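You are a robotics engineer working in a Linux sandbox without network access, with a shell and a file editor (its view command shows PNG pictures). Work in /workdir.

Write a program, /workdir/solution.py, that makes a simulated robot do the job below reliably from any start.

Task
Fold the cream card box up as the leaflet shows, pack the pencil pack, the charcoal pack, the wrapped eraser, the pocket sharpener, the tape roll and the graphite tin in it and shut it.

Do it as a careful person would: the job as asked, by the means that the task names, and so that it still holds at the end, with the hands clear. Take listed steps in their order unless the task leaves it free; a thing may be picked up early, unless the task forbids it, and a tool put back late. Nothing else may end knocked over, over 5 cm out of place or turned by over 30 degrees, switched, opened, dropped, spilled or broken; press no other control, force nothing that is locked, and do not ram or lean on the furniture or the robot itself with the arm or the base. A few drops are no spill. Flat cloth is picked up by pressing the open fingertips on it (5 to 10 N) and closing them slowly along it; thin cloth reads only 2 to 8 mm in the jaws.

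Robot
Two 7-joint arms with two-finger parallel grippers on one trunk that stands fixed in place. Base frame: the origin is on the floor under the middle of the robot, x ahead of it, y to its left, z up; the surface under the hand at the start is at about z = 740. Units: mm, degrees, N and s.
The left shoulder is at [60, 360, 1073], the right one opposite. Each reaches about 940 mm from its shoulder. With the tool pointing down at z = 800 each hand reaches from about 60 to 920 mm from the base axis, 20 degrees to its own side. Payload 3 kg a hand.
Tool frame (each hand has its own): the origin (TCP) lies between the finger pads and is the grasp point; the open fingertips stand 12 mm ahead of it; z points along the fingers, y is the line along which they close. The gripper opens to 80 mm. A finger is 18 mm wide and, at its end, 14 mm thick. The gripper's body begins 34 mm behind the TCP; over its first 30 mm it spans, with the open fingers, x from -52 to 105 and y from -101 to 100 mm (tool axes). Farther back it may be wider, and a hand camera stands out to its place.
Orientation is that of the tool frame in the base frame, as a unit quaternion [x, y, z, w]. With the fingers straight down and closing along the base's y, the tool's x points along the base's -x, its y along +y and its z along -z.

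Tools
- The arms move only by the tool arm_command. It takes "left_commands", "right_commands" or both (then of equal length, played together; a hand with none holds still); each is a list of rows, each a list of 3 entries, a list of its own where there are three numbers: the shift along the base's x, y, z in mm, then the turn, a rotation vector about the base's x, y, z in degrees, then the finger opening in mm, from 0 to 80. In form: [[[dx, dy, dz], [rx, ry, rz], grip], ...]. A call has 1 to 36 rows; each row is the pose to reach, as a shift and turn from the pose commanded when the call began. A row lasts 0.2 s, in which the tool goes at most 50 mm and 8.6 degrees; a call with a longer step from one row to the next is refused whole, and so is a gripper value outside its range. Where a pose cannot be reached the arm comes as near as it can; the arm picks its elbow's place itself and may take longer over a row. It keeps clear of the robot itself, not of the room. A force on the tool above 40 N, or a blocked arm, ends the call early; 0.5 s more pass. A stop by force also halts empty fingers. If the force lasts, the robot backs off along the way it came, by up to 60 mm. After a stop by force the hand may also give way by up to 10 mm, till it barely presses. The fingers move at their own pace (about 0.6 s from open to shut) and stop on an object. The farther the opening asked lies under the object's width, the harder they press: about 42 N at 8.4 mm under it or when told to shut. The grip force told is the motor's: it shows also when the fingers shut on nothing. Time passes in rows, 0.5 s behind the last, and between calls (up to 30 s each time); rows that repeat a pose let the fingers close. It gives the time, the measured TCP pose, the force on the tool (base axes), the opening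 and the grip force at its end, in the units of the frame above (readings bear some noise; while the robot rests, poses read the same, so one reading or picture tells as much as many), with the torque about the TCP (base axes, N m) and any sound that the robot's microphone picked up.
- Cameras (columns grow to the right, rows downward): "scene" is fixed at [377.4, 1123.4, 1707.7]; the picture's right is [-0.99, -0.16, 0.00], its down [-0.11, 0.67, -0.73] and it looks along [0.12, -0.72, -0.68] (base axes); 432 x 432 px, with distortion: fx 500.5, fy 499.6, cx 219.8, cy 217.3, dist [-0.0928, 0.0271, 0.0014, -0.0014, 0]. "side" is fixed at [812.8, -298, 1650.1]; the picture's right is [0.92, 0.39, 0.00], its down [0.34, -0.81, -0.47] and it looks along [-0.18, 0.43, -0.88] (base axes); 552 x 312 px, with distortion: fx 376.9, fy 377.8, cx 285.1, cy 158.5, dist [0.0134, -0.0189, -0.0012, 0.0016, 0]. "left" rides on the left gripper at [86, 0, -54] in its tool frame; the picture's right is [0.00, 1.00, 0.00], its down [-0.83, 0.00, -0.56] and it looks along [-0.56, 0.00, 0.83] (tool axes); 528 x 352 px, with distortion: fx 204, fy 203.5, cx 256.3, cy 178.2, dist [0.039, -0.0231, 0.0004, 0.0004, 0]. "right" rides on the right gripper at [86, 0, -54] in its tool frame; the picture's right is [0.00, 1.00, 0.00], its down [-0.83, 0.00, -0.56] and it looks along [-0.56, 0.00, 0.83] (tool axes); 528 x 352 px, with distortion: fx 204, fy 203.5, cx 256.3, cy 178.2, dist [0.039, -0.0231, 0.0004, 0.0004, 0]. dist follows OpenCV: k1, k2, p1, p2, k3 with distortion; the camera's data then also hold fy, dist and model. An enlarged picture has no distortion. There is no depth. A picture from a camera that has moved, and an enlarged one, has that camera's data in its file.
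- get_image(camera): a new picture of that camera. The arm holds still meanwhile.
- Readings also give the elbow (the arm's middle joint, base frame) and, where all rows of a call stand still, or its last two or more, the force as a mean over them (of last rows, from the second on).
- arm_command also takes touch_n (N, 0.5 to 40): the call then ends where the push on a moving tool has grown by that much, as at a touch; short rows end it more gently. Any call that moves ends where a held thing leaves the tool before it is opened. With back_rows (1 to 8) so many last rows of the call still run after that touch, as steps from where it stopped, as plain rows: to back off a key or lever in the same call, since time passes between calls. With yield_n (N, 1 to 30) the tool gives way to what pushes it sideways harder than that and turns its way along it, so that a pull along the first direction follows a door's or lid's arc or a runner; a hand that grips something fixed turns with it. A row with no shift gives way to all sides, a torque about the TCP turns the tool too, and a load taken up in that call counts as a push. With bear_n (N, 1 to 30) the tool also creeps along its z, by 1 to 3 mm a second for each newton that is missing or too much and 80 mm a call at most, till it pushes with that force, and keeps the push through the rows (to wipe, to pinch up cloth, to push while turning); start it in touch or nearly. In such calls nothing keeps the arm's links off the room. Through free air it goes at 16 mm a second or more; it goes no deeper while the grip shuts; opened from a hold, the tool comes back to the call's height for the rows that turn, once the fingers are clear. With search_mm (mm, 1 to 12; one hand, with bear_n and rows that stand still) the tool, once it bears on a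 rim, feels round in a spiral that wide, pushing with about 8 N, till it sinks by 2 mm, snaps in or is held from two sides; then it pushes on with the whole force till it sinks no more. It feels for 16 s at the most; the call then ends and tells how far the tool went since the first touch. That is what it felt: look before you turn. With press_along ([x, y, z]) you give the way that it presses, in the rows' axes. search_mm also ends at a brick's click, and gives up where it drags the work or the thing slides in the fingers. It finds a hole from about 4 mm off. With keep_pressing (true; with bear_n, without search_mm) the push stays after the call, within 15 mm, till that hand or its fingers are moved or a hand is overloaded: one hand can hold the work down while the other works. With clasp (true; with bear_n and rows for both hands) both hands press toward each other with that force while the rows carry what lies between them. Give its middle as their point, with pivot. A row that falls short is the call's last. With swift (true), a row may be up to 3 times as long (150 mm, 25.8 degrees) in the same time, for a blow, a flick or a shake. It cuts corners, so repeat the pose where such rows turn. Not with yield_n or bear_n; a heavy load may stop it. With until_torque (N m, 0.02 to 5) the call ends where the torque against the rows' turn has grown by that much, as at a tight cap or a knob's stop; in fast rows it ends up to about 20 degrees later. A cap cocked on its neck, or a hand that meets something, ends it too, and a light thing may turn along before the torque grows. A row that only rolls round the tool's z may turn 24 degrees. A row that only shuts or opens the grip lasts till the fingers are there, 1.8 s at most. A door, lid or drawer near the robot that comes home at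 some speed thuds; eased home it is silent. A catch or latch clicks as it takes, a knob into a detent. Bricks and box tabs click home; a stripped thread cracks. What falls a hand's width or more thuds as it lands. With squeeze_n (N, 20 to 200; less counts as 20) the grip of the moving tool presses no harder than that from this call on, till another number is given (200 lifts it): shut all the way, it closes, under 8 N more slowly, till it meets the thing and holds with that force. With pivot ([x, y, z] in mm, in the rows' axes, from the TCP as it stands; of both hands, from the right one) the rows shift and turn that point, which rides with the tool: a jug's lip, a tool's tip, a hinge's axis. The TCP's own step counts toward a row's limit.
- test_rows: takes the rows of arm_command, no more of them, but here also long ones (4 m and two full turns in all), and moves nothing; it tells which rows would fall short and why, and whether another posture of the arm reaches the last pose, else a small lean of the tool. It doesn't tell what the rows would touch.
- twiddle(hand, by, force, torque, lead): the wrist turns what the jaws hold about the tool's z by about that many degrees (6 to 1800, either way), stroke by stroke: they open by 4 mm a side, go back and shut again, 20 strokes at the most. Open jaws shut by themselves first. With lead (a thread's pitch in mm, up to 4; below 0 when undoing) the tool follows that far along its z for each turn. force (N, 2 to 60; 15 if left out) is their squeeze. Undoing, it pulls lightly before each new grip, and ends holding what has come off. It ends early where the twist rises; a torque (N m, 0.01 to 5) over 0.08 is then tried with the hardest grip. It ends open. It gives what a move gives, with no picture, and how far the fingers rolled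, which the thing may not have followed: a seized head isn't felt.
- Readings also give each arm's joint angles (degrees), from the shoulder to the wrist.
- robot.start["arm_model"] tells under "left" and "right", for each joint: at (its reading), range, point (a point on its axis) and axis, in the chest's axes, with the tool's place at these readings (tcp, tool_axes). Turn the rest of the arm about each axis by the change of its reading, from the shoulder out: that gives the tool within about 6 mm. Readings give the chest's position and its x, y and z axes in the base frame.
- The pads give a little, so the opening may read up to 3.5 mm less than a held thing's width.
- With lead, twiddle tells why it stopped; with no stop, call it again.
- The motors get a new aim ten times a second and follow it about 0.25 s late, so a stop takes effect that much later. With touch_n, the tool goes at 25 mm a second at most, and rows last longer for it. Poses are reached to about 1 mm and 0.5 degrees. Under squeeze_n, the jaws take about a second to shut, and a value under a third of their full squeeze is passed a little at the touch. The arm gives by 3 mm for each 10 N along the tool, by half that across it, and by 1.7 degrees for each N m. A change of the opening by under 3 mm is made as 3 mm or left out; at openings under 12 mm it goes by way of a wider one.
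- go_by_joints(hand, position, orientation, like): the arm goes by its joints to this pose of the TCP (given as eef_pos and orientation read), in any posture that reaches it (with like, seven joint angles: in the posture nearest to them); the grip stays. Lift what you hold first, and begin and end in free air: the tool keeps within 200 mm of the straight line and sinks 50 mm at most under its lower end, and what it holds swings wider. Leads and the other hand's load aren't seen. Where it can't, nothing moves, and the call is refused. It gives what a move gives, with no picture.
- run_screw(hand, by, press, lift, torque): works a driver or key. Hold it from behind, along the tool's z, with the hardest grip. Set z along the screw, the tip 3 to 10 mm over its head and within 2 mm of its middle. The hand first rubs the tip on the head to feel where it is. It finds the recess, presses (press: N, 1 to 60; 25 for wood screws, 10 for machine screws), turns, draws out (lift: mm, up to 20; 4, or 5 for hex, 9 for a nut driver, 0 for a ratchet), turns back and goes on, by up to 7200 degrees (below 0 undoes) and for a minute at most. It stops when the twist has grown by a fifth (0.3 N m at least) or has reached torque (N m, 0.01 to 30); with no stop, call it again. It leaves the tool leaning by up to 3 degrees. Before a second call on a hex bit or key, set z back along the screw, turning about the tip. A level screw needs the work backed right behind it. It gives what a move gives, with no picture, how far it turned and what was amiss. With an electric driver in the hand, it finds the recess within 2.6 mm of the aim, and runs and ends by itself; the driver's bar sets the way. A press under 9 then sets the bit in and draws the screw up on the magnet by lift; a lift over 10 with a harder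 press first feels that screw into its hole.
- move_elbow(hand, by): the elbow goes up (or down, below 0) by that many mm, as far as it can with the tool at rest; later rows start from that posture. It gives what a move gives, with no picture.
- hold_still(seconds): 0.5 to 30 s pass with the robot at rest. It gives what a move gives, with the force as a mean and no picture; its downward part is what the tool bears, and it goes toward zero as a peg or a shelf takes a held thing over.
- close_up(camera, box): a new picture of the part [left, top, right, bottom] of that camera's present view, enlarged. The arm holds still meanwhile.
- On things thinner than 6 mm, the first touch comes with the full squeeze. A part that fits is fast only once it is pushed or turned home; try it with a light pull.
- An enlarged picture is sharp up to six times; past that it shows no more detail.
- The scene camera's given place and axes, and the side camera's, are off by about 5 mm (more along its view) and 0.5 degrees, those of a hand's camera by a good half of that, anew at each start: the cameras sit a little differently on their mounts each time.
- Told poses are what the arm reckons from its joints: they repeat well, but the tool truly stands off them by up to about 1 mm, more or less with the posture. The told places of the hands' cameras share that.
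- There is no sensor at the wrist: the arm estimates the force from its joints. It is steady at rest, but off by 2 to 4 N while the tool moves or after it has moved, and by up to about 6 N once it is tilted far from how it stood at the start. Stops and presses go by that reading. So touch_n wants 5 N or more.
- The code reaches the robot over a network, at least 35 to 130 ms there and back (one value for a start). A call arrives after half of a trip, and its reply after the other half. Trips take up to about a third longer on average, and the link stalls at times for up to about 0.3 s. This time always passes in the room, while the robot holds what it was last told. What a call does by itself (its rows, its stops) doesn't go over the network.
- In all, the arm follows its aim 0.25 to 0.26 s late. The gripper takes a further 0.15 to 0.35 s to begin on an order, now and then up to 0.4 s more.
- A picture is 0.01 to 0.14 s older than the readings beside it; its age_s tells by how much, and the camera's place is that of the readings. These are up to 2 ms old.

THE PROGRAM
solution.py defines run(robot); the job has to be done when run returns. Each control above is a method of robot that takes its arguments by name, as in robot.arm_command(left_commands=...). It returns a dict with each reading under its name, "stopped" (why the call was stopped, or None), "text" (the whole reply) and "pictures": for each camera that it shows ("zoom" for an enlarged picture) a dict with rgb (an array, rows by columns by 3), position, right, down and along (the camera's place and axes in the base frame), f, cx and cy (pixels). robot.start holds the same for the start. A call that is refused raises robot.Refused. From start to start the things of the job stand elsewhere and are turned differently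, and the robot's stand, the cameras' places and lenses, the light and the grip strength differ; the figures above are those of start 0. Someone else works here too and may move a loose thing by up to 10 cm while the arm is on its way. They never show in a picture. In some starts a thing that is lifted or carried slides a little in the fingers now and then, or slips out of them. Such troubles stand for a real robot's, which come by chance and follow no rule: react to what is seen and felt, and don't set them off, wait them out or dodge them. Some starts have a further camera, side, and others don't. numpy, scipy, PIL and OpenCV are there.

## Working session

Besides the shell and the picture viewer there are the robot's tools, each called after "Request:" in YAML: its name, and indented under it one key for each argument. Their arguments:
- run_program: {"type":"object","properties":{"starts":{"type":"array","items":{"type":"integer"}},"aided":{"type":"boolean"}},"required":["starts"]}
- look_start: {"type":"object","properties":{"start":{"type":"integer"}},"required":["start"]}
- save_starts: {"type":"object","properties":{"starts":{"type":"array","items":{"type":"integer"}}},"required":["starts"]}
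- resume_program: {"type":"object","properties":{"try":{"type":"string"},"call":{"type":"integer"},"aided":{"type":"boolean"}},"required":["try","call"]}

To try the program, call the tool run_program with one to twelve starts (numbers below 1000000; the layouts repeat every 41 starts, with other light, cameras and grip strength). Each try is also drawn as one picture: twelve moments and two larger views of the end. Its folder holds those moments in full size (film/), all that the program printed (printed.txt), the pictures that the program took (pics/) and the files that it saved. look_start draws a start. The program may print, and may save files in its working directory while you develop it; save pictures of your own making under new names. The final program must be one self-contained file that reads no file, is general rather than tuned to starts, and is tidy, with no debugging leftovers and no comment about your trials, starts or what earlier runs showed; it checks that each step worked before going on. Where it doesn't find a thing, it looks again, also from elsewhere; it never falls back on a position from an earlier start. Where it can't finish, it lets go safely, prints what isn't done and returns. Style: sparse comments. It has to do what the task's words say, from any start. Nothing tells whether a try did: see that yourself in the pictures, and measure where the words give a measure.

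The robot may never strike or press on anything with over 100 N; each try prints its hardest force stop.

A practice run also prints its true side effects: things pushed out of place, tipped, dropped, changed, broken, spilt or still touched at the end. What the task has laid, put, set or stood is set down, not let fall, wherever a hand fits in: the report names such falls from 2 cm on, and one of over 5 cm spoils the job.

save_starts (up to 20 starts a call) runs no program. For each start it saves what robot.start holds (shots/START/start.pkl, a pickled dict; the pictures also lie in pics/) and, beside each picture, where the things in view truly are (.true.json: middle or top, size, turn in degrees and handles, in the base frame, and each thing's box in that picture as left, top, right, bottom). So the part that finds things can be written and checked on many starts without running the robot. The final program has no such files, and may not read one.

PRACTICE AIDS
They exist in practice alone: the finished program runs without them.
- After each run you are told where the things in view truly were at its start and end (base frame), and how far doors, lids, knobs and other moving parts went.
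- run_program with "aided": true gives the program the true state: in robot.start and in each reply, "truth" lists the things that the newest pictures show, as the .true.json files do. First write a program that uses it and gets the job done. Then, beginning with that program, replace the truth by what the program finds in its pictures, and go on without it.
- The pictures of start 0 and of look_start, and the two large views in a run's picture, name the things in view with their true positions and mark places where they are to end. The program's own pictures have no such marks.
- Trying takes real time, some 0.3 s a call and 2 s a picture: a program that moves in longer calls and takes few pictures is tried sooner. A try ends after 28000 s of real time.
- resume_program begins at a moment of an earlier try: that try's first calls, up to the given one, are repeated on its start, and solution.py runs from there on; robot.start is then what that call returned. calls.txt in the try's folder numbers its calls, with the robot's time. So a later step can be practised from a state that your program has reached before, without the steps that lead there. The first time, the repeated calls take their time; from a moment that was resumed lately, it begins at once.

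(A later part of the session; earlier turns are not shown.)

Request:
run_program:
  starts: [2]
  aided: true

```text
start 2: the program ran to its end; ended at 1 s after 6 calls; force stops 0; side effects: none; picture: runs/003_start2/film.png
truly, at the start (base frame, mm): cream card box middle [540.0, 159.0, 741.0], turned -94.0 degrees; pencil pack middle [459.0, -186.0, 753.0], turned 105.0 degrees; cream card box inside top [542.0, 159.0, 743.0], turned -94.0 degrees; charcoal pack middle [521.0, -179.0, 753.0], turned 105.0 degrees; wrapped eraser middle [590.0, -200.0, 753.0], turned 105.0 degrees; pocket sharpener middle [565.0, -108.0, 755.0], turned 105.0 degrees; tape roll middle [652.0, -184.0, 754.0], turned 105.0 degrees; graphite tin middle [627.0, -91.0, 754.0], turned 105.0 degrees; cream card box back wall middle [640.0, 152.0, 741.0], turned to -0.0 degrees (shut 90.0, open 0.0); goods tray middle [551.0, -161.0, 746.0], turned 105.0 degrees; cream card box lid middle [735.0, 147.0, 741.0], turned to 0.0 degrees (shut 90.0, open 0.0); cream card box left back ear middle [647.0, 277.0, 741.0], turned to 0.0 degrees (shut 90.0, open 0.0); cream card box right back ear middle [632.0, 28.0, 741.0], turned to 0.0 degrees (shut 90.0, open 0.0); cream card box left side middle [548.0, 284.0, 741.0], turned to 0.0 degrees (shut 90.0, open 0.0); cream card box right side middle [532.0, 34.0, 741.0], turned to 0.0 degrees (shut 90.0, open 0.0); cream card box left lid wing middle [745.0, 261.0, 741.0], turned to 0.0 degrees (shut 90.0, open 0.0)
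truly, at the end (base frame, mm): cream card box middle [540.0, 159.0, 741.0], turned -94.0 degrees; pencil pack middle [459.0, -186.0, 753.0], turned 105.0 degrees; cream card box inside top [542.0, 159.0, 743.0], turned -94.0 degrees; charcoal pack middle [521.0, -179.0, 753.0], turned 105.0 degrees; wrapped eraser middle [590.0, -200.0, 753.0], turned 105.0 degrees; pocket sharpener middle [565.0, -108.0, 755.0], turned 105.0 degrees; tape roll middle [652.0, -184.0, 754.0], turned 105.0 degrees; graphite tin middle [627.0, -91.0, 754.0], turned 105.0 degrees; cream card box back wall middle [640.0, 152.0, 741.0], turned to -0.0 degrees (shut 90.0, open 0.0); goods tray middle [551.0, -161.0, 746.0], turned 105.0 degrees; cream card box lid middle [735.0, 147.0, 741.0], turned to 0.0 degrees (shut 90.0, open 0.0); cream card box left back ear middle [647.0, 277.0, 741.0], turned to 0.0 degrees (shut 90.0, open 0.0); cream card box right back ear middle [632.0, 28.0, 741.0], turned to 0.0 degrees (shut 90.0, open 0.0); cream card box left side middle [548.0, 284.0, 741.0], turned to 0.0 degrees (shut 90.0, open 0.0); cream card box right side middle [532.0, 34.0, 741.0], turned to 0.0 degrees (shut 90.0, open 0.0); cream card box left lid wing middle [745.0, 261.0, 741.0], turned to 0.0 degrees (shut 90.0, open 0.0)
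truly, parts that move: cream card box back wall turns from 90 (shut) to 0 (open) degrees: -0 at the start, -0 to -0 on the way, -0 at the end; cream card box lid turns from 90 (shut) to 0 (open) degrees: 0 at the start, 0 to 0 on the way, 0 at the end; cream card box left back ear turns from 90 (shut) to 0 (open) degrees: 0 at the start, 0 to 0 on the way, 0 at the end; cream card box right back ear turns from 90 (shut) to 0 (open) degrees: 0 at the start, 0 to 0 on the way, 0 at the end; cream card box left side turns from 90 (shut) to 0 (open) degrees: 0 at the start, 0 to 0 on the way, 0 at the end; cream card box right side turns from 90 (shut) to 0 (open) degrees: 0 at the start, 0 to 0 on the way, 0 at the end; cream card box left lid wing turns from 90 (shut) to 0 (open) degrees: 0 at the start, 0 to 0 on the way, 0 at the end
(432, 432, 3) 1.91 times; it has an f, cx and cy of its own
(432, 432, 3) 3.81 times; it has an f, cx and cy of its own
(432, 432, 3) 3.84 times; it has an f, cx and cy of its own
(432, 432, 3) 3.84 times; it has an f, cx and cy of its own
(432, 432, 3) 3.89 times; it has an f, cx and cy of its own
(432, 432, 3) 1.93 times; it has an f, cx and cy of its own
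```

```bash
cd /workdir; ls runs/*; ls runs/003_start2/pics; cat solution.py
```

```text
calls.txt
film
film.png
pics
printed.txt
solution.py
000_left.json
000_left.png
000_right.json
000_right.png
000_scene.json
000_scene.png
000_side.json
000_side.png
001_zoom.json
001_zoom.png
002_zoom.json
002_zoom.png
003_zoom.json
003_zoom.png
004_zoom.json
004_zoom.png
005_zoom.json
005_zoom.png
006_zoom.json
006_zoom.png
import numpy as np, cv2
def run(robot):
    for i,b in enumerate([[0,40,220,260],[20,80,130,190],[90,60,200,170],[20,150,130,260],[90,120,200,230],[130,170,350,390]]):
        r=robot.close_up(camera='scene',box=b)
        print(r['pictures']['zoom']['rgb'].shape, r['text'])
```

```bash
cd /workdir; python3 -c "
import cv2,numpy as np
ims=[cv2.imread(f'runs/003_start2/pics/00{i}_zoom.png') for i in range(1,7)]
cv2.imwrite('/tmp/m.png',np.vstack([np.hstack(ims[:3]),np.hstack(ims[3:])]))
"; cat runs/003_start2/calls.txt
```

```text
1 0.1 s close_up
2 0.2 s close_up
3 0.3 s close_up
4 0.4 s close_up
5 0.5 s close_up
6 0.6 s close_up
```

View /tmp/m.png

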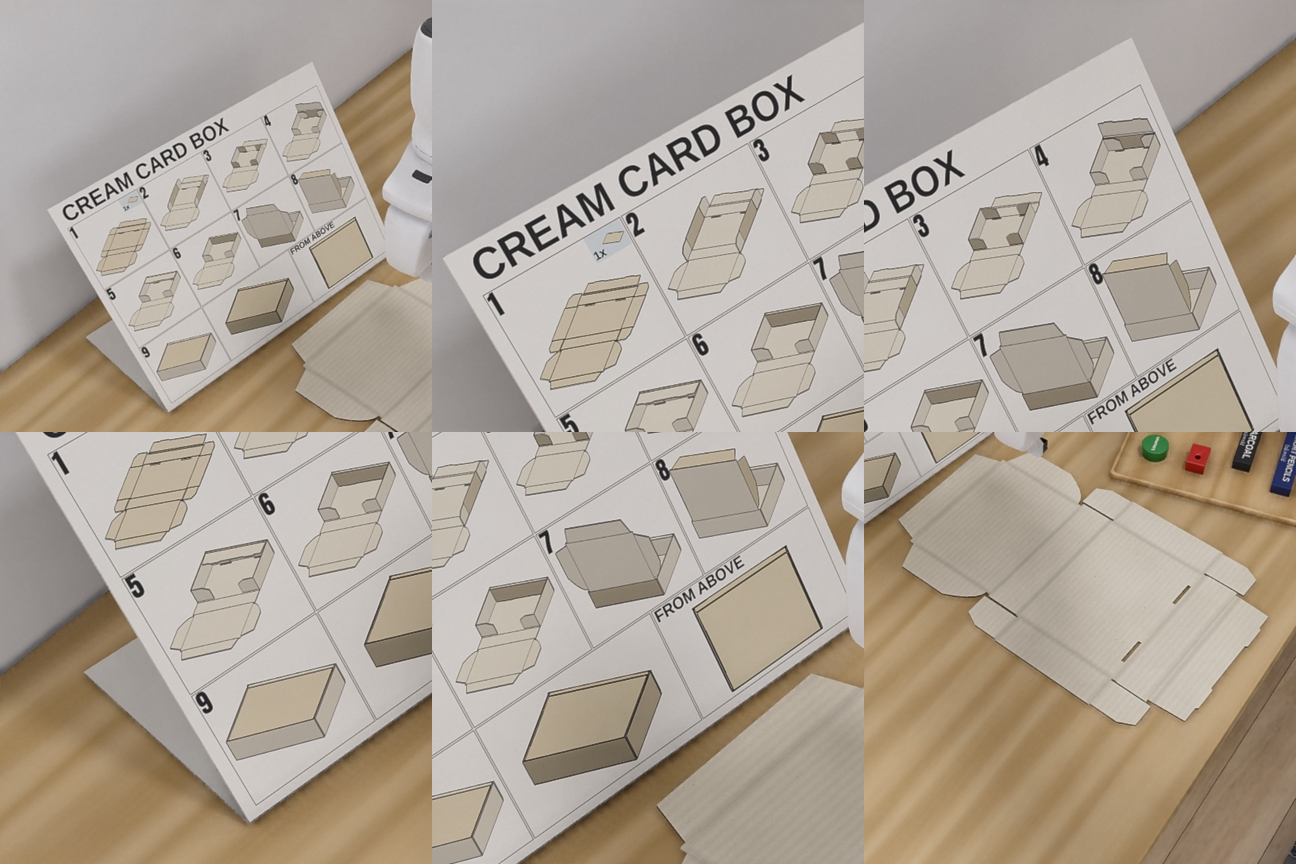

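```bash
cd /workdir; cat > geo.py <<'E'
import json,pickle,glob,numpy as np, collections
acc=collections.defaultdict(lambda: collections.defaultdict(list))
for i in range(40):
    T={}
    for f in glob.glob(f'shots/{i}/pics/*.true.json'):
        for t in json.load(open(f))['things']: T[t['name']]=t
    b=T['cream card box']; c=np.array(b['centre']); a=np.radians(b['yaw'])
    R=np.array([[np.cos(a),-np.sin(a),0],[np.sin(a),np.cos(a),0],[0,0,1]])
    for k,t in T.items():
        if 'cream' in k:
            for key in ['centre','pivot','top']:
                if key in t: acc[k][key].append((np.array(t[key])-c)@R)
            if 'axis' in t: acc[k]['axis'].append(np.array(t['axis'])@R)
            if 'handles' in t: acc[k]['handles'].append((np.array(t['handles'][0])-c)@R)
            if 'shut_open' in t: acc[k]['so'].append(t['shut_open'])
    if 'box leaflet' in T: print(i,T['box leaflet']['centre'],T['box leaflet']['yaw'], b['centre'],b['yaw'])
    if 'goods tray' in T:
        b=T['goods tray']; c=np.array(b['centre']); a=np.radians(b['yaw'])
        R=np.array([[np.cos(a),-np.sin(a),0],[np.sin(a),np.cos(a),0],[0,0,1]])
        for k,t in T.items():
            if 'cream' not in k and 'leaf' not in k: acc[k]['c'].append((np.array(t['centre'])-c)@R)
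for k,v in acc.items():
    print(k)
    for key,l in v.items(): print('    ',key,len(l),np.round(np.mean(l,0),1),np.round(np.std(l,0),1))
E
python3 geo.py
```

```text
10 [894.0, 239.0, 873.0] -86.0 [423.0, 220.0, 741.0] 16.0
cream card box
     centre 40 [0. 0. 0.] [0. 0. 0.]
cream card box inside
     top 40 [-0.1  1.7  2. ] [0.4 0.4 0. ]
cream card box back wall
     centre 34 [-1.000e-01  1.002e+02  0.000e+00] [0.6 0.4 0. ]
     pivot 34 [-0.1 76.5  0. ] [0.5 0.4 0. ]
     axis 34 [1. 0. 0.] [0. 0. 0.]
     so 34 [90.  0.] [0. 0.]
cream card box right side
     centre 33 [125.2   0.2   0. ] [0.4 0.6 0. ]
     pivot 33 [101.5   0.    0. ] [0.5 0.6 0. ]
     axis 33 [ 0. -1.  0.] [0. 0. 0.]
     so 33 [90.  0.] [0. 0.]
cream card box right back ear
     centre 25 [124.6  99.8   0. ] [0.5 0.8 0. ]
     pivot 25 [125.4  73.3   0. ] [0.5 0.7 0. ]
     axis 25 [1. 0. 0.] [0. 0. 0.]
     handles 25 [120.4 119.9   0. ] [0.6 0.8 0. ]
     so 25 [90.  0.] [0. 0.]
cream card box front wall
     centre 33 [ 1.000e-01 -1.003e+02  0.000e+00] [0.6 0.4 0. ]
     pivot 33 [  0.1 -76.6   0. ] [0.6 0.4 0. ]
     axis 33 [-1. -0.  0.] [0. 0. 0.]
     so 33 [90.  0.] [0. 0.]
cream card box right front ear
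     centre 26 [ 125.3 -102.2    0. ] [0.7 0.8 0. ]
     pivot 26 [125.8 -73.    0. ] [0.7 0.8 0. ]
     axis 26 [-1. -0.  0.] [0. 0. 0.]
     handles 26 [ 121. -125.    0.] [0.7 0.7 0. ]
     so 26 [90.  0.] [0. 0.]
cream card box lid
     centre 13 [ -0.3 195.1   0. ] [1.  0.4 0. ]
     pivot 13 [-1.000e-01  1.236e+02  0.000e+00] [0.7 0.4 0. ]
     axis 13 [1. 0. 0.] [0. 0. 0.]
     so 13 [90.  0.] [0. 0.]
cream card box wall top
     centre 29 [   0.2 -127.1    0. ] [0.8 0.3 0. ]
     pivot 29 [ 1.000e-01 -1.237e+02  0.000e+00] [0.7 0.4 0. ]
     axis 29 [-1. -0.  0.] [0. 0. 0.]
     so 29 [90.  0.] [0. 0.]
pencil pack
     c 32 [ 0.1 94.9  7. ] [0.7 0.4 0. ]
charcoal pack
     c 32 [-9.9 33.1  7. ] [0.5 0.4 0. ]
wrapped eraser
     c 32 [-48.  -27.8   7. ] [0.4 0.4 0. ]
pocket sharpener
     c 32 [ 47.9 -28.    9. ] [0.5 0.5 0. ]
tape roll
     c 32 [-48.  -91.9   8. ] [0.6 0.5 0. ]
graphite tin
     c 32 [ 48. -92.   8.] [0.7 0.5 0. ]
goods tray
     c 32 [0. 0. 0.] [0. 0. 0.]
cream card box inner wall
     centre 22 [   0.2 -153.5    0. ] [0.8 0.3 0. ]
     pivot 22 [   0.  -130.3    0. ] [0.7 0.4 0. ]
     axis 22 [-1. -0.  0.] [0. 0. 0.]
     handles 22 [   0.2 -168.6    0. ] [0.8 0.3 0. ]
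     so 22 [90.  0.] [0. 0.]
cream card box left front ear
     centre 14 [-125.  -102.1    0. ] [0.5 0.8 0. ]
     pivot 14 [-125.6  -73.1    0. ] [0.4 0.7 0. ]
     axis 14 [-1.  0.  0.] [0. 0. 0.]
     handles 14 [-115.6 -125.1    0. ] [0.7 0.8 0. ]
     so 14 [90.  0.] [0. 0.]
cream card box left side
     centre 24 [-125.2    0.     0. ] [0.4 0.7 0. ]
     pivot 24 [-101.4   -0.     0. ] [0.4 0.7 0. ]
     axis 24 [0. 1. 0.] [0. 0. 0.]
     so 24 [90.  0.] [0. 0.]
cream card box left back ear
     centre 13 [-124.8   99.7    0. ] [0.7 1.  0. ]
     pivot 13 [-125.7   73.3    0. ] [0.5 0.6 0. ]
     axis 13 [ 1. -0.  0.] [0. 0. 0.]
     handles 13 [-115.2  119.8    0. ] [0.6 0.9 0. ]
     so 13 [90.  0.] [0. 0.]
cream card box left lid wing
     centre 9 [-114.9  198.1    0. ] [1.2 0.7 0. ]
     pivot 9 [-96.8 195.1   0. ] [1.  0.6 0. ]
     axis 9 [0. 1. 0.] [0. 0. 0.]
     handles 9 [-128.   208.8    0. ] [1.2 0.9 0. ]
     so 9 [90.  0.] [0. 0.]
cream card box right lid wing
     centre 9 [114.6 198.4   0. ] [1.  0.8 0. ]
     pivot 9 [ 96.7 195.2   0. ] [1.  0.6 0. ]
     axis 9 [ 0. -1.  0.] [0. 0. 0.]
     handles 9 [127.7 209.    0. ] [0.9 0.7 0. ]
     so 9 [90.  0.] [0. 0.]
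cream card box lid flap
     centre 3 [ -0.8 286.    0. ] [1.5 0.2 0. ]
     pivot 3 [ -0.4 266.9   0. ] [1.7 0.1 0. ]
     axis 3 [1. 0. 0.] [0. 0. 0.]
     handles 3 [ -0.4 297.5   0. ] [1.7 0.2 0. ]
     so 3 [90.  0.] [0. 0.]
```

```bash
cd /workdir; cat > lib0.py <<'E'
import numpy as np, cv2
from scipy.spatial.transform import Rotation as Rot
E
cat > solution.py <<'E'
import numpy as np, cv2
from scipy.spatial.transform import Rotation as Rot
def run(robot):
    st=robot.start
    def q(R): return Rot.from_matrix(R).as_quat().tolist()
    def down(yaw,pitch=0):
        R=Rot.from_euler('z',yaw,degrees=True)*Rot.from_euler('y',pitch,degrees=True)*Rot.from_quat([0,1,0,0])
        return R.as_quat().tolist()
    r=robot.go_by_joints(hand='right',position=[400,-400,1050],orientation=down(0))
    # look at leaflet
    r=robot.go_by_joints(hand='left',position=[700,0,1050],orientation=down(0,-10))
    print(r['text'])
    r=robot.get_image(camera='left')
    for b in [[100,0,428,218]]:
        r=robot.close_up(camera='left',box=b)
    r=robot.go_by_joints(hand='left',position=[600,159,1050],orientation=down(0,34))
    print(r['text'])
    r=robot.get_image(camera='left')
    r=robot.close_up(camera='left',box=[130,10,390,260])
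E
```

```text
(no output)
```

Request:
run_program:
  starts: [2]
  aided: true

```text
start 2: the program ran to its end; ended at 5 s after 7 calls; force stops 0; side effects: none; picture: runs/004_start2/film.png
truly, at the start (base frame, mm): cream card box middle [540.0, 159.0, 741.0], turned -94.0 degrees; pencil pack middle [459.0, -186.0, 753.0], turned 105.0 degrees; cream card box inside top [542.0, 159.0, 743.0], turned -94.0 degrees; charcoal pack middle [521.0, -179.0, 753.0], turned 105.0 degrees; wrapped eraser middle [590.0, -200.0, 753.0], turned 105.0 degrees; pocket sharpener middle [565.0, -108.0, 755.0], turned 105.0 degrees; tape roll middle [652.0, -184.0, 754.0], turned 105.0 degrees; graphite tin middle [627.0, -91.0, 754.0], turned 105.0 degrees; cream card box back wall middle [640.0, 152.0, 741.0], turned to -0.0 degrees (shut 90.0, open 0.0); goods tray middle [551.0, -161.0, 746.0], turned 105.0 degrees; cream card box lid middle [735.0, 147.0, 741.0], turned to 0.0 degrees (shut 90.0, open 0.0); cream card box left back ear middle [647.0, 277.0, 741.0], turned to 0.0 degrees (shut 90.0, open 0.0); cream card box right back ear middle [632.0, 28.0, 741.0], turned to 0.0 degrees (shut 90.0, open 0.0); cream card box left side middle [548.0, 284.0, 741.0], turned to 0.0 degrees (shut 90.0, open 0.0); cream card box right side middle [532.0, 34.0, 741.0], turned to 0.0 degrees (shut 90.0, open 0.0); cream card box left lid wing middle [745.0, 261.0, 741.0], turned to 0.0 degrees (shut 90.0, open 0.0)
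truly, at the end (base frame, mm): cream card box middle [540.0, 159.0, 741.0], turned -94.0 degrees; pencil pack middle [459.0, -186.0, 753.0], turned 105.0 degrees; cream card box inside top [542.0, 159.0, 743.0], turned -94.0 degrees; charcoal pack middle [521.0, -179.0, 753.0], turned 105.0 degrees; wrapped eraser middle [590.0, -200.0, 753.0], turned 105.0 degrees; pocket sharpener middle [565.0, -108.0, 755.0], turned 105.0 degrees; tape roll middle [652.0, -184.0, 754.0], turned 105.0 degrees; graphite tin middle [627.0, -91.0, 754.0], turned 105.0 degrees; cream card box back wall middle [640.0, 152.0, 741.0], turned to -0.0 degrees (shut 90.0, open 0.0); cream card box left back ear middle [647.0, 277.0, 741.0], turned to 0.0 degrees (shut 90.0, open 0.0); cream card box left side middle [548.0, 284.0, 741.0], turned to 0.0 degrees (shut 90.0, open 0.0); cream card box right back ear middle [632.0, 28.0, 741.0], turned to 0.0 degrees (shut 90.0, open 0.0); cream card box lid middle [735.0, 147.0, 741.0], turned to 0.0 degrees (shut 90.0, open 0.0); cream card box right side middle [532.0, 34.0, 741.0], turned to 0.0 degrees (shut 90.0, open 0.0); cream card box front wall middle [440.0, 165.0, 741.0], turned to -0.0 degrees (shut 90.0, open 0.0); cream card box left lid wing middle [745.0, 261.0, 741.0], turned to 0.0 degrees (shut 90.0, open 0.0)
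truly, parts that move: cream card box back wall turns from 90 (shut) to 0 (open) degrees: -0 at the start, -0 to -0 on the way, -0 at the end; cream card box lid turns from 90 (shut) to 0 (open) degrees: 0 at the start, 0 to 0 on the way, 0 at the end; cream card box left back ear turns from 90 (shut) to 0 (open) degrees: 0 at the start, 0 to 0 on the way, 0 at the end; cream card box right back ear turns from 90 (shut) to 0 (open) degrees: 0 at the start, 0 to 0 on the way, 0 at the end; cream card box left side turns from 90 (shut) to 0 (open) degrees: 0 at the start, 0 to 0 on the way, 0 at the end; cream card box right side turns from 90 (shut) to 0 (open) degrees: 0 at the start, 0 to 0 on the way, 0 at the end; cream card box left lid wing turns from 90 (shut) to 0 (open) degrees: 0 at the start, 0 to 0 on the way, 0 at the end; cream card box right lid wing turns from 90 (shut) to 0 (open) degrees: 0 at the start, 0 to 0 on the way, 0 at the end
time_s: 3.1
left_eef_pos: [700.4, -0.2, 1049.6]
left_orientation: [0.002, 0.996, 0.001, 0.086]
left_wrist_force: [0.5, -0.5, 0.1]
left_torque: [0.15, 0.04, 0.01]
left_grip_width: 79.9
left_grasp_force: 0.1
left_joint angles: [33.7, 30.1, -4.2, 81.6, -3.4, 59.9, 31.5]
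left_elbow: [254.2, 237.9, 1304.9]
right_eef_pos: [399.7, -400.0, 1049.6]
right_orientation: [0.0, 1.0, 0.0, -0.001]
right_wrist_force: [0.5, 1.9, -0.8]
right_torque: [-0.08, -0.12, -0.07]
right_grip_width: 79.9
right_grasp_force: 0.1
right_joint angles: [-4.6, -36.2, -2.1, 156.0, -1.4, 60.2, -5.5]
right_elbow: [-60.0, -353.0, 1377.0]
chest position: [0.1, 0.0, 1073.0]
chest axes: [[1.0, -0.0001, 0.0], [0.0001, 1.0, -0.0001], [0.0, 0.0001, 1.0]]
time_s: 5.1
left_eef_pos: [600.0, 159.5, 1050.1]
left_orientation: [-0.001, 0.957, -0.002, -0.289]
left_wrist_force: [2.8, -0.1, 2.4]
left_torque: [-0.05, 0.1, 0.15]
left_grip_width: 79.9
left_grasp_force: 0.0
left_joint angles: [14.5, 27.7, 2.8, 81.1, 8.6, 103.4, 17.0]
left_elbow: [271.8, 301.1, 1314.1]
right_eef_pos: [399.9, -399.8, 1049.7]
right_orientation: [0.0, 1.0, 0.0, -0.001]
right_wrist_force: [0.8, 1.4, 0.3]
right_torque: [-0.04, -0.14, -0.11]
right_grip_width: 79.9
right_grasp_force: 0.1
right_joint angles: [-4.5, -36.1, -2.1, 156.0, -1.4, 60.2, -5.5]
right_elbow: [-60.0, -353.0, 1377.0]
chest position: [0.2, 0.1, 1073.0]
chest axes: [[1.0, 0.0001, -0.0001], [-0.0001, 1.0, 0.0], [0.0001, 0.0, 1.0]]
```

```bash
cd /workdir; ls runs/004_start2/pics runs/004_start2/film;  python3 -c "
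import cv2,numpy as np,glob
fs=sorted(glob.glob('runs/004_start2/pics/*.png'))[4:]
ims=[cv2.resize(cv2.imread(f),(900,600),interpolation=cv2.INTER_CUBIC) for f in fs]
print(fs,[cv2.imread(f).shape for f in fs])
cv2.imwrite('/tmp/m.png',np.vstack([np.hstack(ims[:2]),np.hstack(ims[2:4])]))
"
```

```text
runs/004_start2/film:
00_0s.png
01_0s.png
02_0s.png
03_5s.png
04_5s.png
05_5s.png
06_5s.png
07_5s.png
08_5s.png
09_5s.png
10_5s.png
11_5s.png

runs/004_start2/pics:
000_left.json
000_left.png
000_right.json
000_right.png
000_scene.json
000_scene.png
000_side.json
000_side.png
003_left.json
003_left.png
004_zoom.json
004_zoom.png
007_left.json
007_left.png
008_zoom.json
008_zoom.png
['runs/004_start2/pics/003_left.png', 'runs/004_start2/pics/004_zoom.png', 'runs/004_start2/pics/007_left.png', 'runs/004_start2/pics/008_zoom.png'] [(352, 528, 3), (354, 528, 3), (352, 528, 3), (354, 528, 3)]
```

View /tmp/m.png

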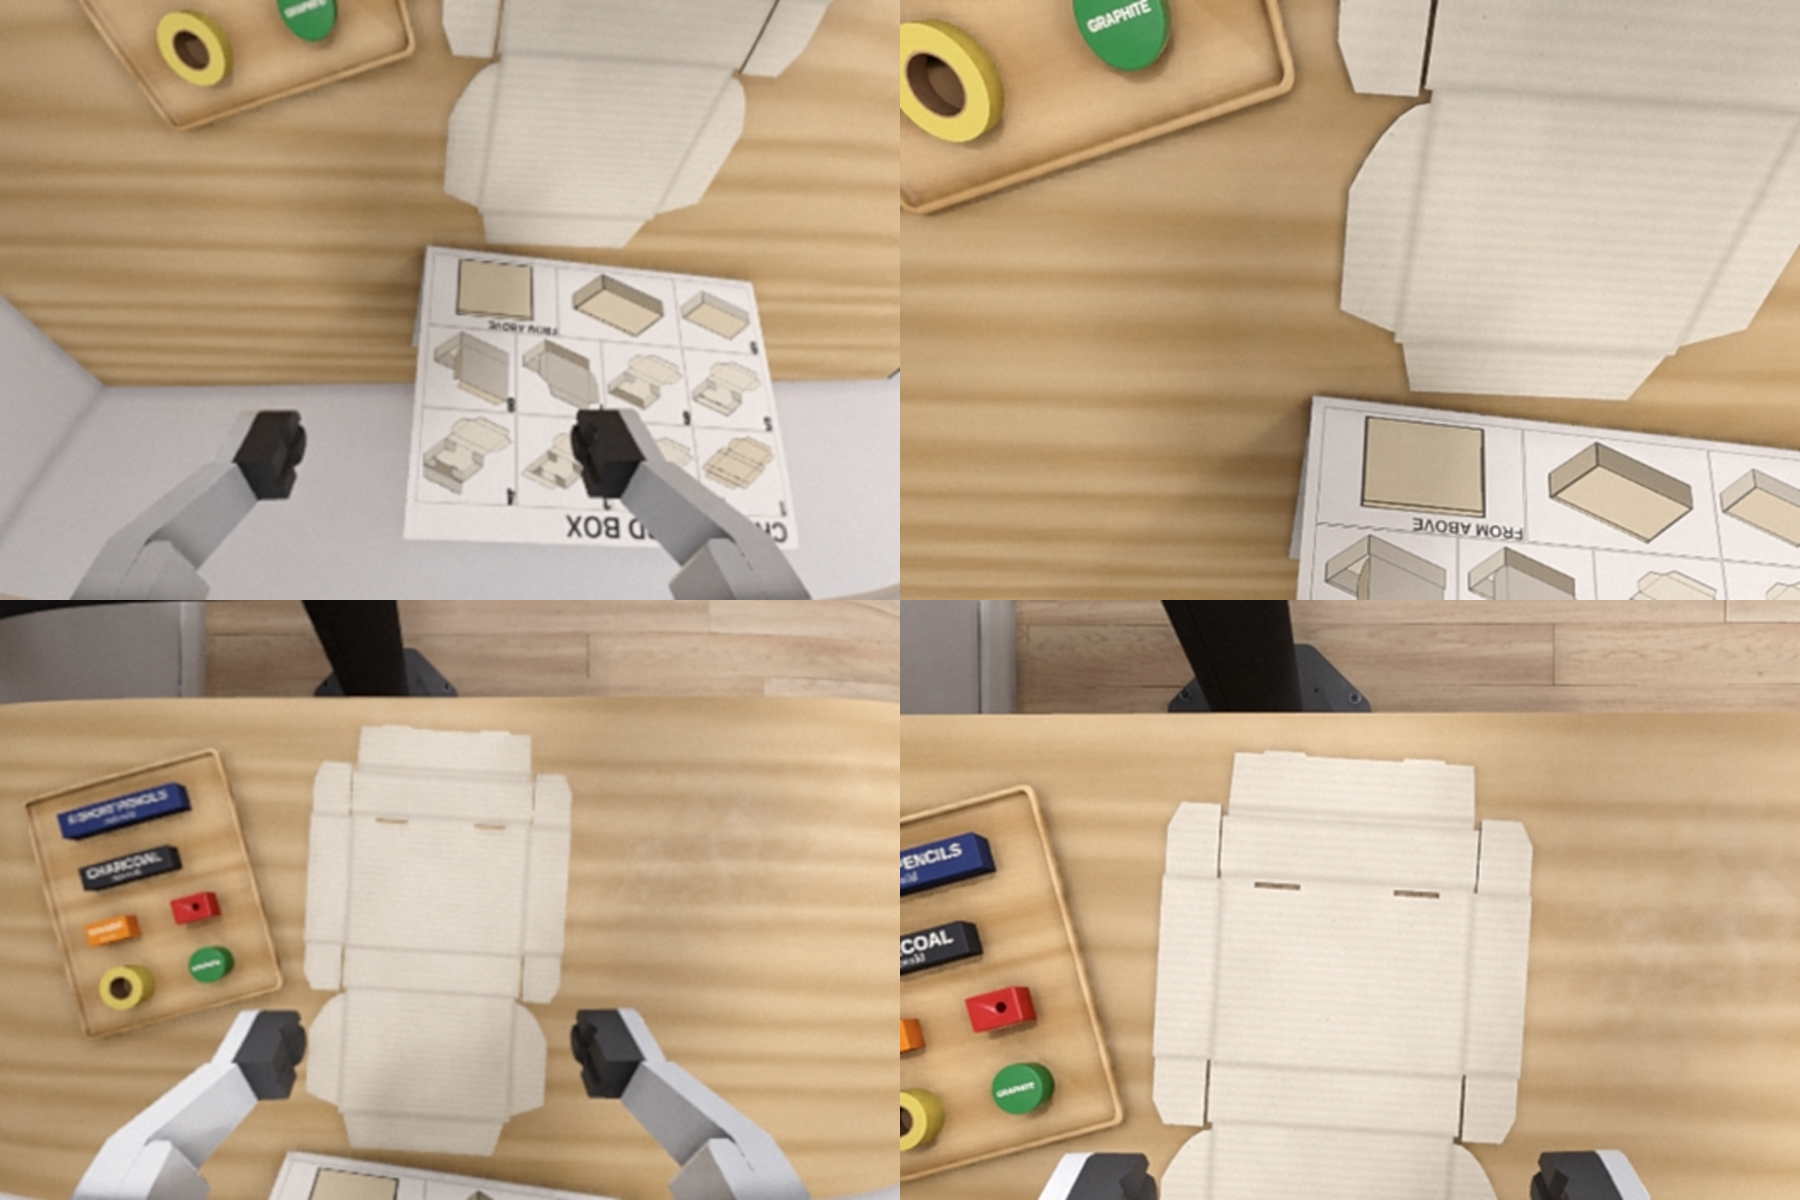

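View /workdir/runs/004_start2/film.png

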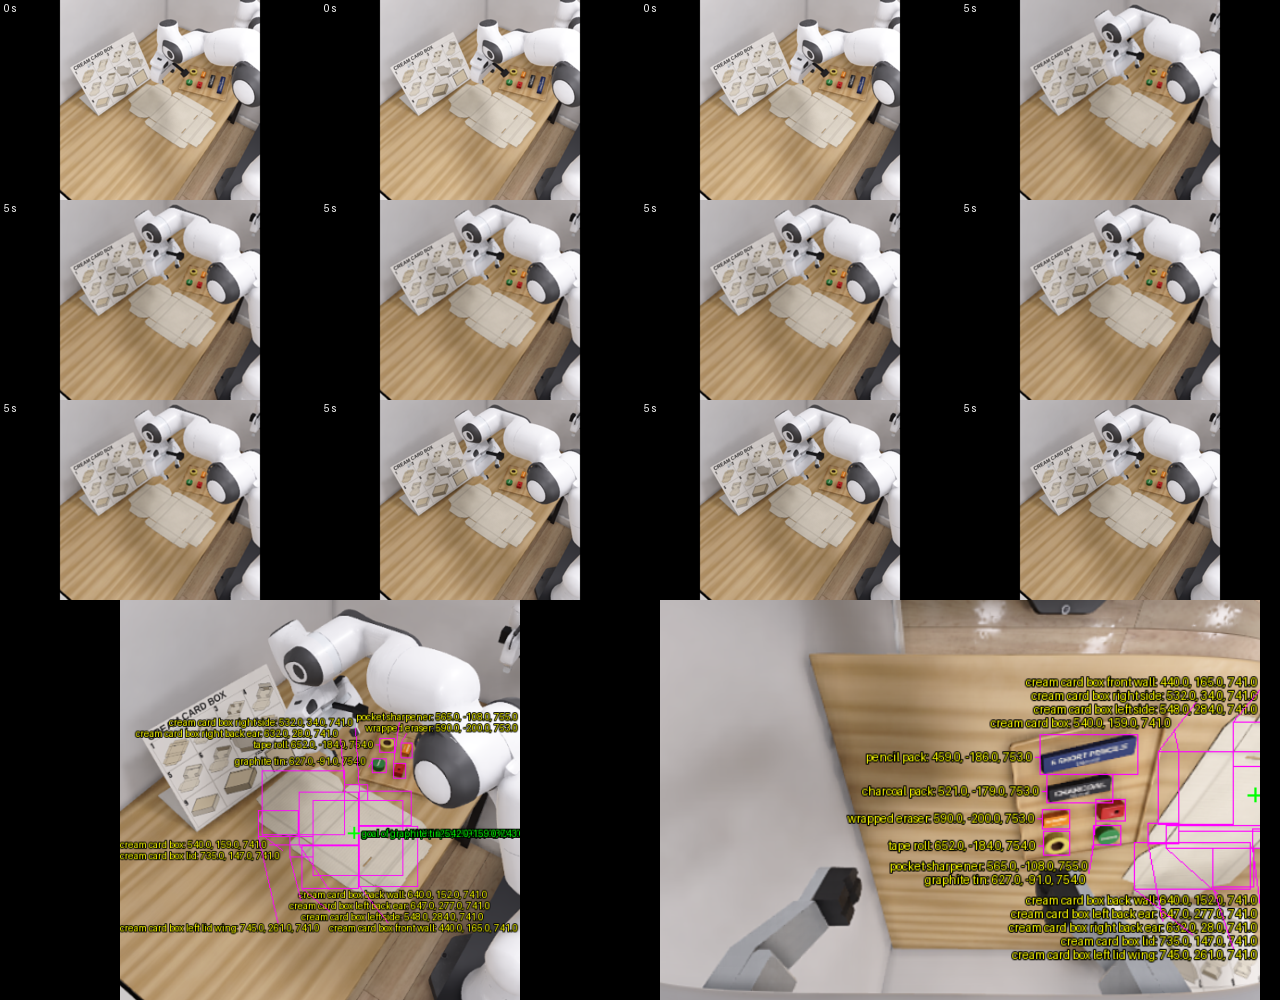

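```bash
cd /workdir; cat > solution.py <<'E'
import numpy as np, cv2
from scipy.spatial.transform import Rotation as Rot
def run(robot):
    def down(yaw,pitch=0):
        R=Rot.from_euler('z',yaw,degrees=True)*Rot.from_euler('y',pitch,degrees=True)*Rot.from_quat([0,1,0,0])
        return R.as_quat().tolist()
    r=robot.go_by_joints(hand='right',position=[400,-400,1050],orientation=down(0))
    r=robot.go_by_joints(hand='left',position=[700,130,1030],orientation=down(0,-45))
    r=robot.get_image(camera='left')
    p=r['pictures']['left']
    for y in (20,90,160):
      for x in (130,260):
        r=robot.close_up(camera='left',box=[x,y,x+150,y+100])
E
```

```text
(no output)
```

Request:
run_program:
  starts: [2]

```text
start 2: the program ran to its end; ended at 5 s after 9 calls; force stops 0; side effects: none; picture: runs/005_start2/film.png
truly, at the start (base frame, mm): cream card box middle [540.0, 159.0, 741.0], turned -94.0 degrees; pencil pack middle [459.0, -186.0, 753.0], turned 105.0 degrees; cream card box inside top [542.0, 159.0, 743.0], turned -94.0 degrees; charcoal pack middle [521.0, -179.0, 753.0], turned 105.0 degrees; wrapped eraser middle [590.0, -200.0, 753.0], turned 105.0 degrees; pocket sharpener middle [565.0, -108.0, 755.0], turned 105.0 degrees; tape roll middle [652.0, -184.0, 754.0], turned 105.0 degrees; graphite tin middle [627.0, -91.0, 754.0], turned 105.0 degrees; cream card box back wall middle [640.0, 152.0, 741.0], turned to -0.0 degrees (shut 90.0, open 0.0); goods tray middle [551.0, -161.0, 746.0], turned 105.0 degrees; cream card box lid middle [735.0, 147.0, 741.0], turned to 0.0 degrees (shut 90.0, open 0.0); cream card box left back ear middle [647.0, 277.0, 741.0], turned to 0.0 degrees (shut 90.0, open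 0.0); cream card box right back ear middle [632.0, 28.0, 741.0], turned to 0.0 degrees (shut 90.0, open 0.0); cream card box left side middle [548.0, 284.0, 741.0], turned to 0.0 degrees (shut 90.0, open 0.0); cream card box right side middle [532.0, 34.0, 741.0], turned to 0.0 degrees (shut 90.0, open 0.0); cream card box left lid wing middle [745.0, 261.0, 741.0], turned to 0.0 degrees (shut 90.0, open 0.0)
truly, at the end (base frame, mm): cream card box middle [540.0, 159.0, 741.0], turned -94.0 degrees; pencil pack middle [459.0, -186.0, 753.0], turned 105.0 degrees; cream card box inside top [542.0, 159.0, 743.0], turned -94.0 degrees; charcoal pack middle [521.0, -179.0, 753.0], turned 105.0 degrees; wrapped eraser middle [590.0, -200.0, 753.0], turned 105.0 degrees; pocket sharpener middle [565.0, -108.0, 755.0], turned 105.0 degrees; tape roll middle [652.0, -184.0, 754.0], turned 105.0 degrees; graphite tin middle [627.0, -91.0, 754.0], turned 105.0 degrees; cream card box lid middle [735.0, 147.0, 741.0], turned to 0.0 degrees (shut 90.0, open 0.0); cream card box back wall middle [640.0, 152.0, 741.0], turned to -0.0 degrees (shut 90.0, open 0.0); cream card box right lid wing middle [731.0, 32.0, 741.0], turned to 0.0 degrees (shut 90.0, open 0.0); cream card box right back ear middle [632.0, 28.0, 741.0], turned to 0.0 degrees (shut 90.0, open 0.0); cream card box lid flap middle [825.0, 141.0, 741.0], turned to 0.0 degrees (shut 90.0, open 0.0); cream card box left lid wing middle [745.0, 261.0, 741.0], turned to 0.0 degrees (shut 90.0, open 0.0); cream card box left back ear middle [647.0, 277.0, 741.0], turned to 0.0 degrees (shut 90.0, open 0.0); box leaflet middle [969.0, 182.0, 873.0], turned -98.0 degrees
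truly, parts that move: cream card box back wall turns from 90 (shut) to 0 (open) degrees: -0 at the start, -0 to -0 on the way, -0 at the end; cream card box lid turns from 90 (shut) to 0 (open) degrees: 0 at the start, 0 to 0 on the way, 0 at the end; cream card box left back ear turns from 90 (shut) to 0 (open) degrees: 0 at the start, 0 to 0 on the way, 0 at the end; cream card box right back ear turns from 90 (shut) to 0 (open) degrees: 0 at the start, 0 to 0 on the way, 0 at the end; cream card box left side turns from 90 (shut) to 0 (open) degrees: 0 at the start, 0 to 0 on the way, 0 at the end; cream card box right side turns from 90 (shut) to 0 (open) degrees: 0 at the start, 0 to 0 on the way, 0 at the end; cream card box left lid wing turns from 90 (shut) to 0 (open) degrees: 0 at the start, 0 to 0 on the way, 0 at the end; cream card box right lid wing turns from 90 (shut) to 0 (open) degrees: 0 at the start, 0 to 0 on the way, 0 at the end
```

```bash
cd /workdir; python3 -c "
import cv2,numpy as np,glob
fs=sorted(glob.glob('runs/005_start2/pics/*.png'))[4:]
ims=[cv2.resize(cv2.imread(f),(528,352))[::-1,::-1] for f in fs]
print(fs)
ims.append(ims[0]*0)
cv2.imwrite('/tmp/m.png',np.vstack([np.hstack([ims[6],ims[5],ims[0]]),np.hstack([ims[4],ims[3],ims[7]]),np.hstack([ims[2],ims[1],ims[7]])]))
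"
```

```text
['runs/005_start2/pics/003_left.png', 'runs/005_start2/pics/004_zoom.png', 'runs/005_start2/pics/005_zoom.png', 'runs/005_start2/pics/006_zoom.png', 'runs/005_start2/pics/007_zoom.png', 'runs/005_start2/pics/008_zoom.png', 'runs/005_start2/pics/009_zoom.png']
```

View /tmp/m.png

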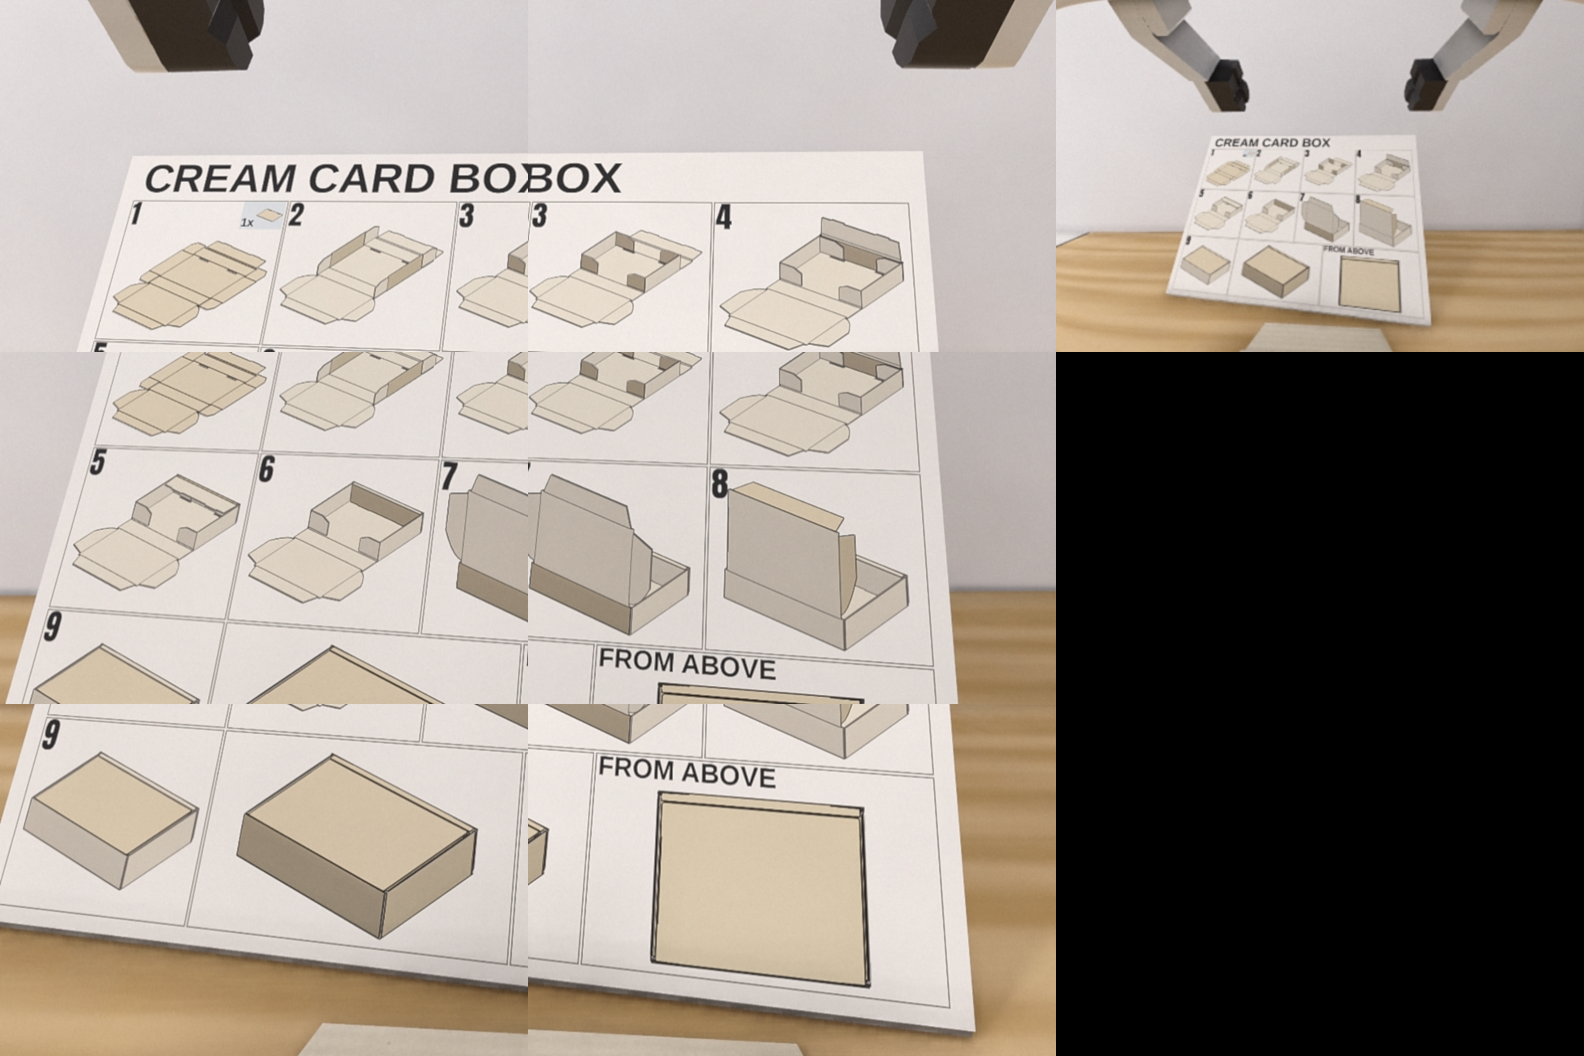

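```bash
cd /workdir; mkdir -p exp
cat > exp/lib.py <<'E'
import numpy as np, cv2
from scipy.spatial.transform import Rotation as Rot, Slerp
np.set_printoptions(precision=1,suppress=True,linewidth=200)
DOWN=Rot.from_quat([0,1,0,0])
def Rz(a): return Rot.from_euler('z',a,degrees=True)
def Ry(a): return Rot.from_euler('y',a,degrees=True)
def Rx(a): return Rot.from_euler('x',a,degrees=True)
def V(*a): return np.array(a,float)
class Bot:
    def __init__(s,robot):
        s.r=robot; s.last=robot.start; s.cmd={}; s.grip={}; s.T={}
        for h in ('left','right'):
            s.sync(h); s.grip[h]=80.0 if s.last[h+'_grip_width']>75 else 0.0
        s.note(s.last)
    def pose(s,h): return np.array(s.last[h+'_eef_pos']),Rot.from_quat(s.last[h+'_orientation'])
    def sync(s,h): s.cmd[h]=s.pose(h)
    def note(s,r):
        if 'left_eef_pos' in r: s.last=r
        for t in (r.get('truth') or []): s.T[t['name']]=t
        return r
    def joints(s,h,p,R,like=None):
        kw={} if like is None else {'like':list(like)}
        r=s.note(s.r.go_by_joints(hand=h,position=[float(x) for x in p],orientation=R.as_quat().tolist(),**kw)); s.sync(h); return r
E
cat > exp/e1.py <<'E'
def run(robot):
    b=Bot(robot)
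    print(type(robot.start.get('truth')))
    b.joints('left',V(550,100,1000),DOWN)
    r=robot.arm_command(left_commands=[[[0,0,0],[0,0,0],30]]*4)
    print(r.keys(), r['pictures'].keys(), r['text'], r.get('truth'))
    # right camera looks along +y at the left fingers
    def look(cam,target,up):
        al=(target-cam)/np.linalg.norm(target-cam); rt=np.cross(al,up); rt/=np.linalg.norm(rt); dn=np.cross(al,rt)
        C=np.array([rt,dn,al]).T; Ct=np.array([[0,1,0],[-.8279,0,-.5608],[-.5608,0,.8279]]).T
        R=Rot.from_matrix(C@Ct.T); return cam-R.apply([86,0,-54]),R
    p,R=look(V(550,-230,1000),V(550,100,1000),V(0,0,-1))
    b.joints('right',p,R)
    r=robot.get_image(camera='right'); print(r['text'][:300])
    robot.close_up(camera='right',box=[256-120,178-40,256+120,178+120])
    robot.close_up(camera='right',box=[256-45,178-15,256+45,178+45])
    b.joints('left',V(550,100,1000),Rz(90)*DOWN)
    robot.close_up(camera='right',box=[256-120,178-40,256+120,178+120])
    robot.close_up(camera='right',box=[256-45,178-15,256+45,178+45])
E
cat exp/lib.py exp/e1.py > solution.py
```

```text
(no output)
```

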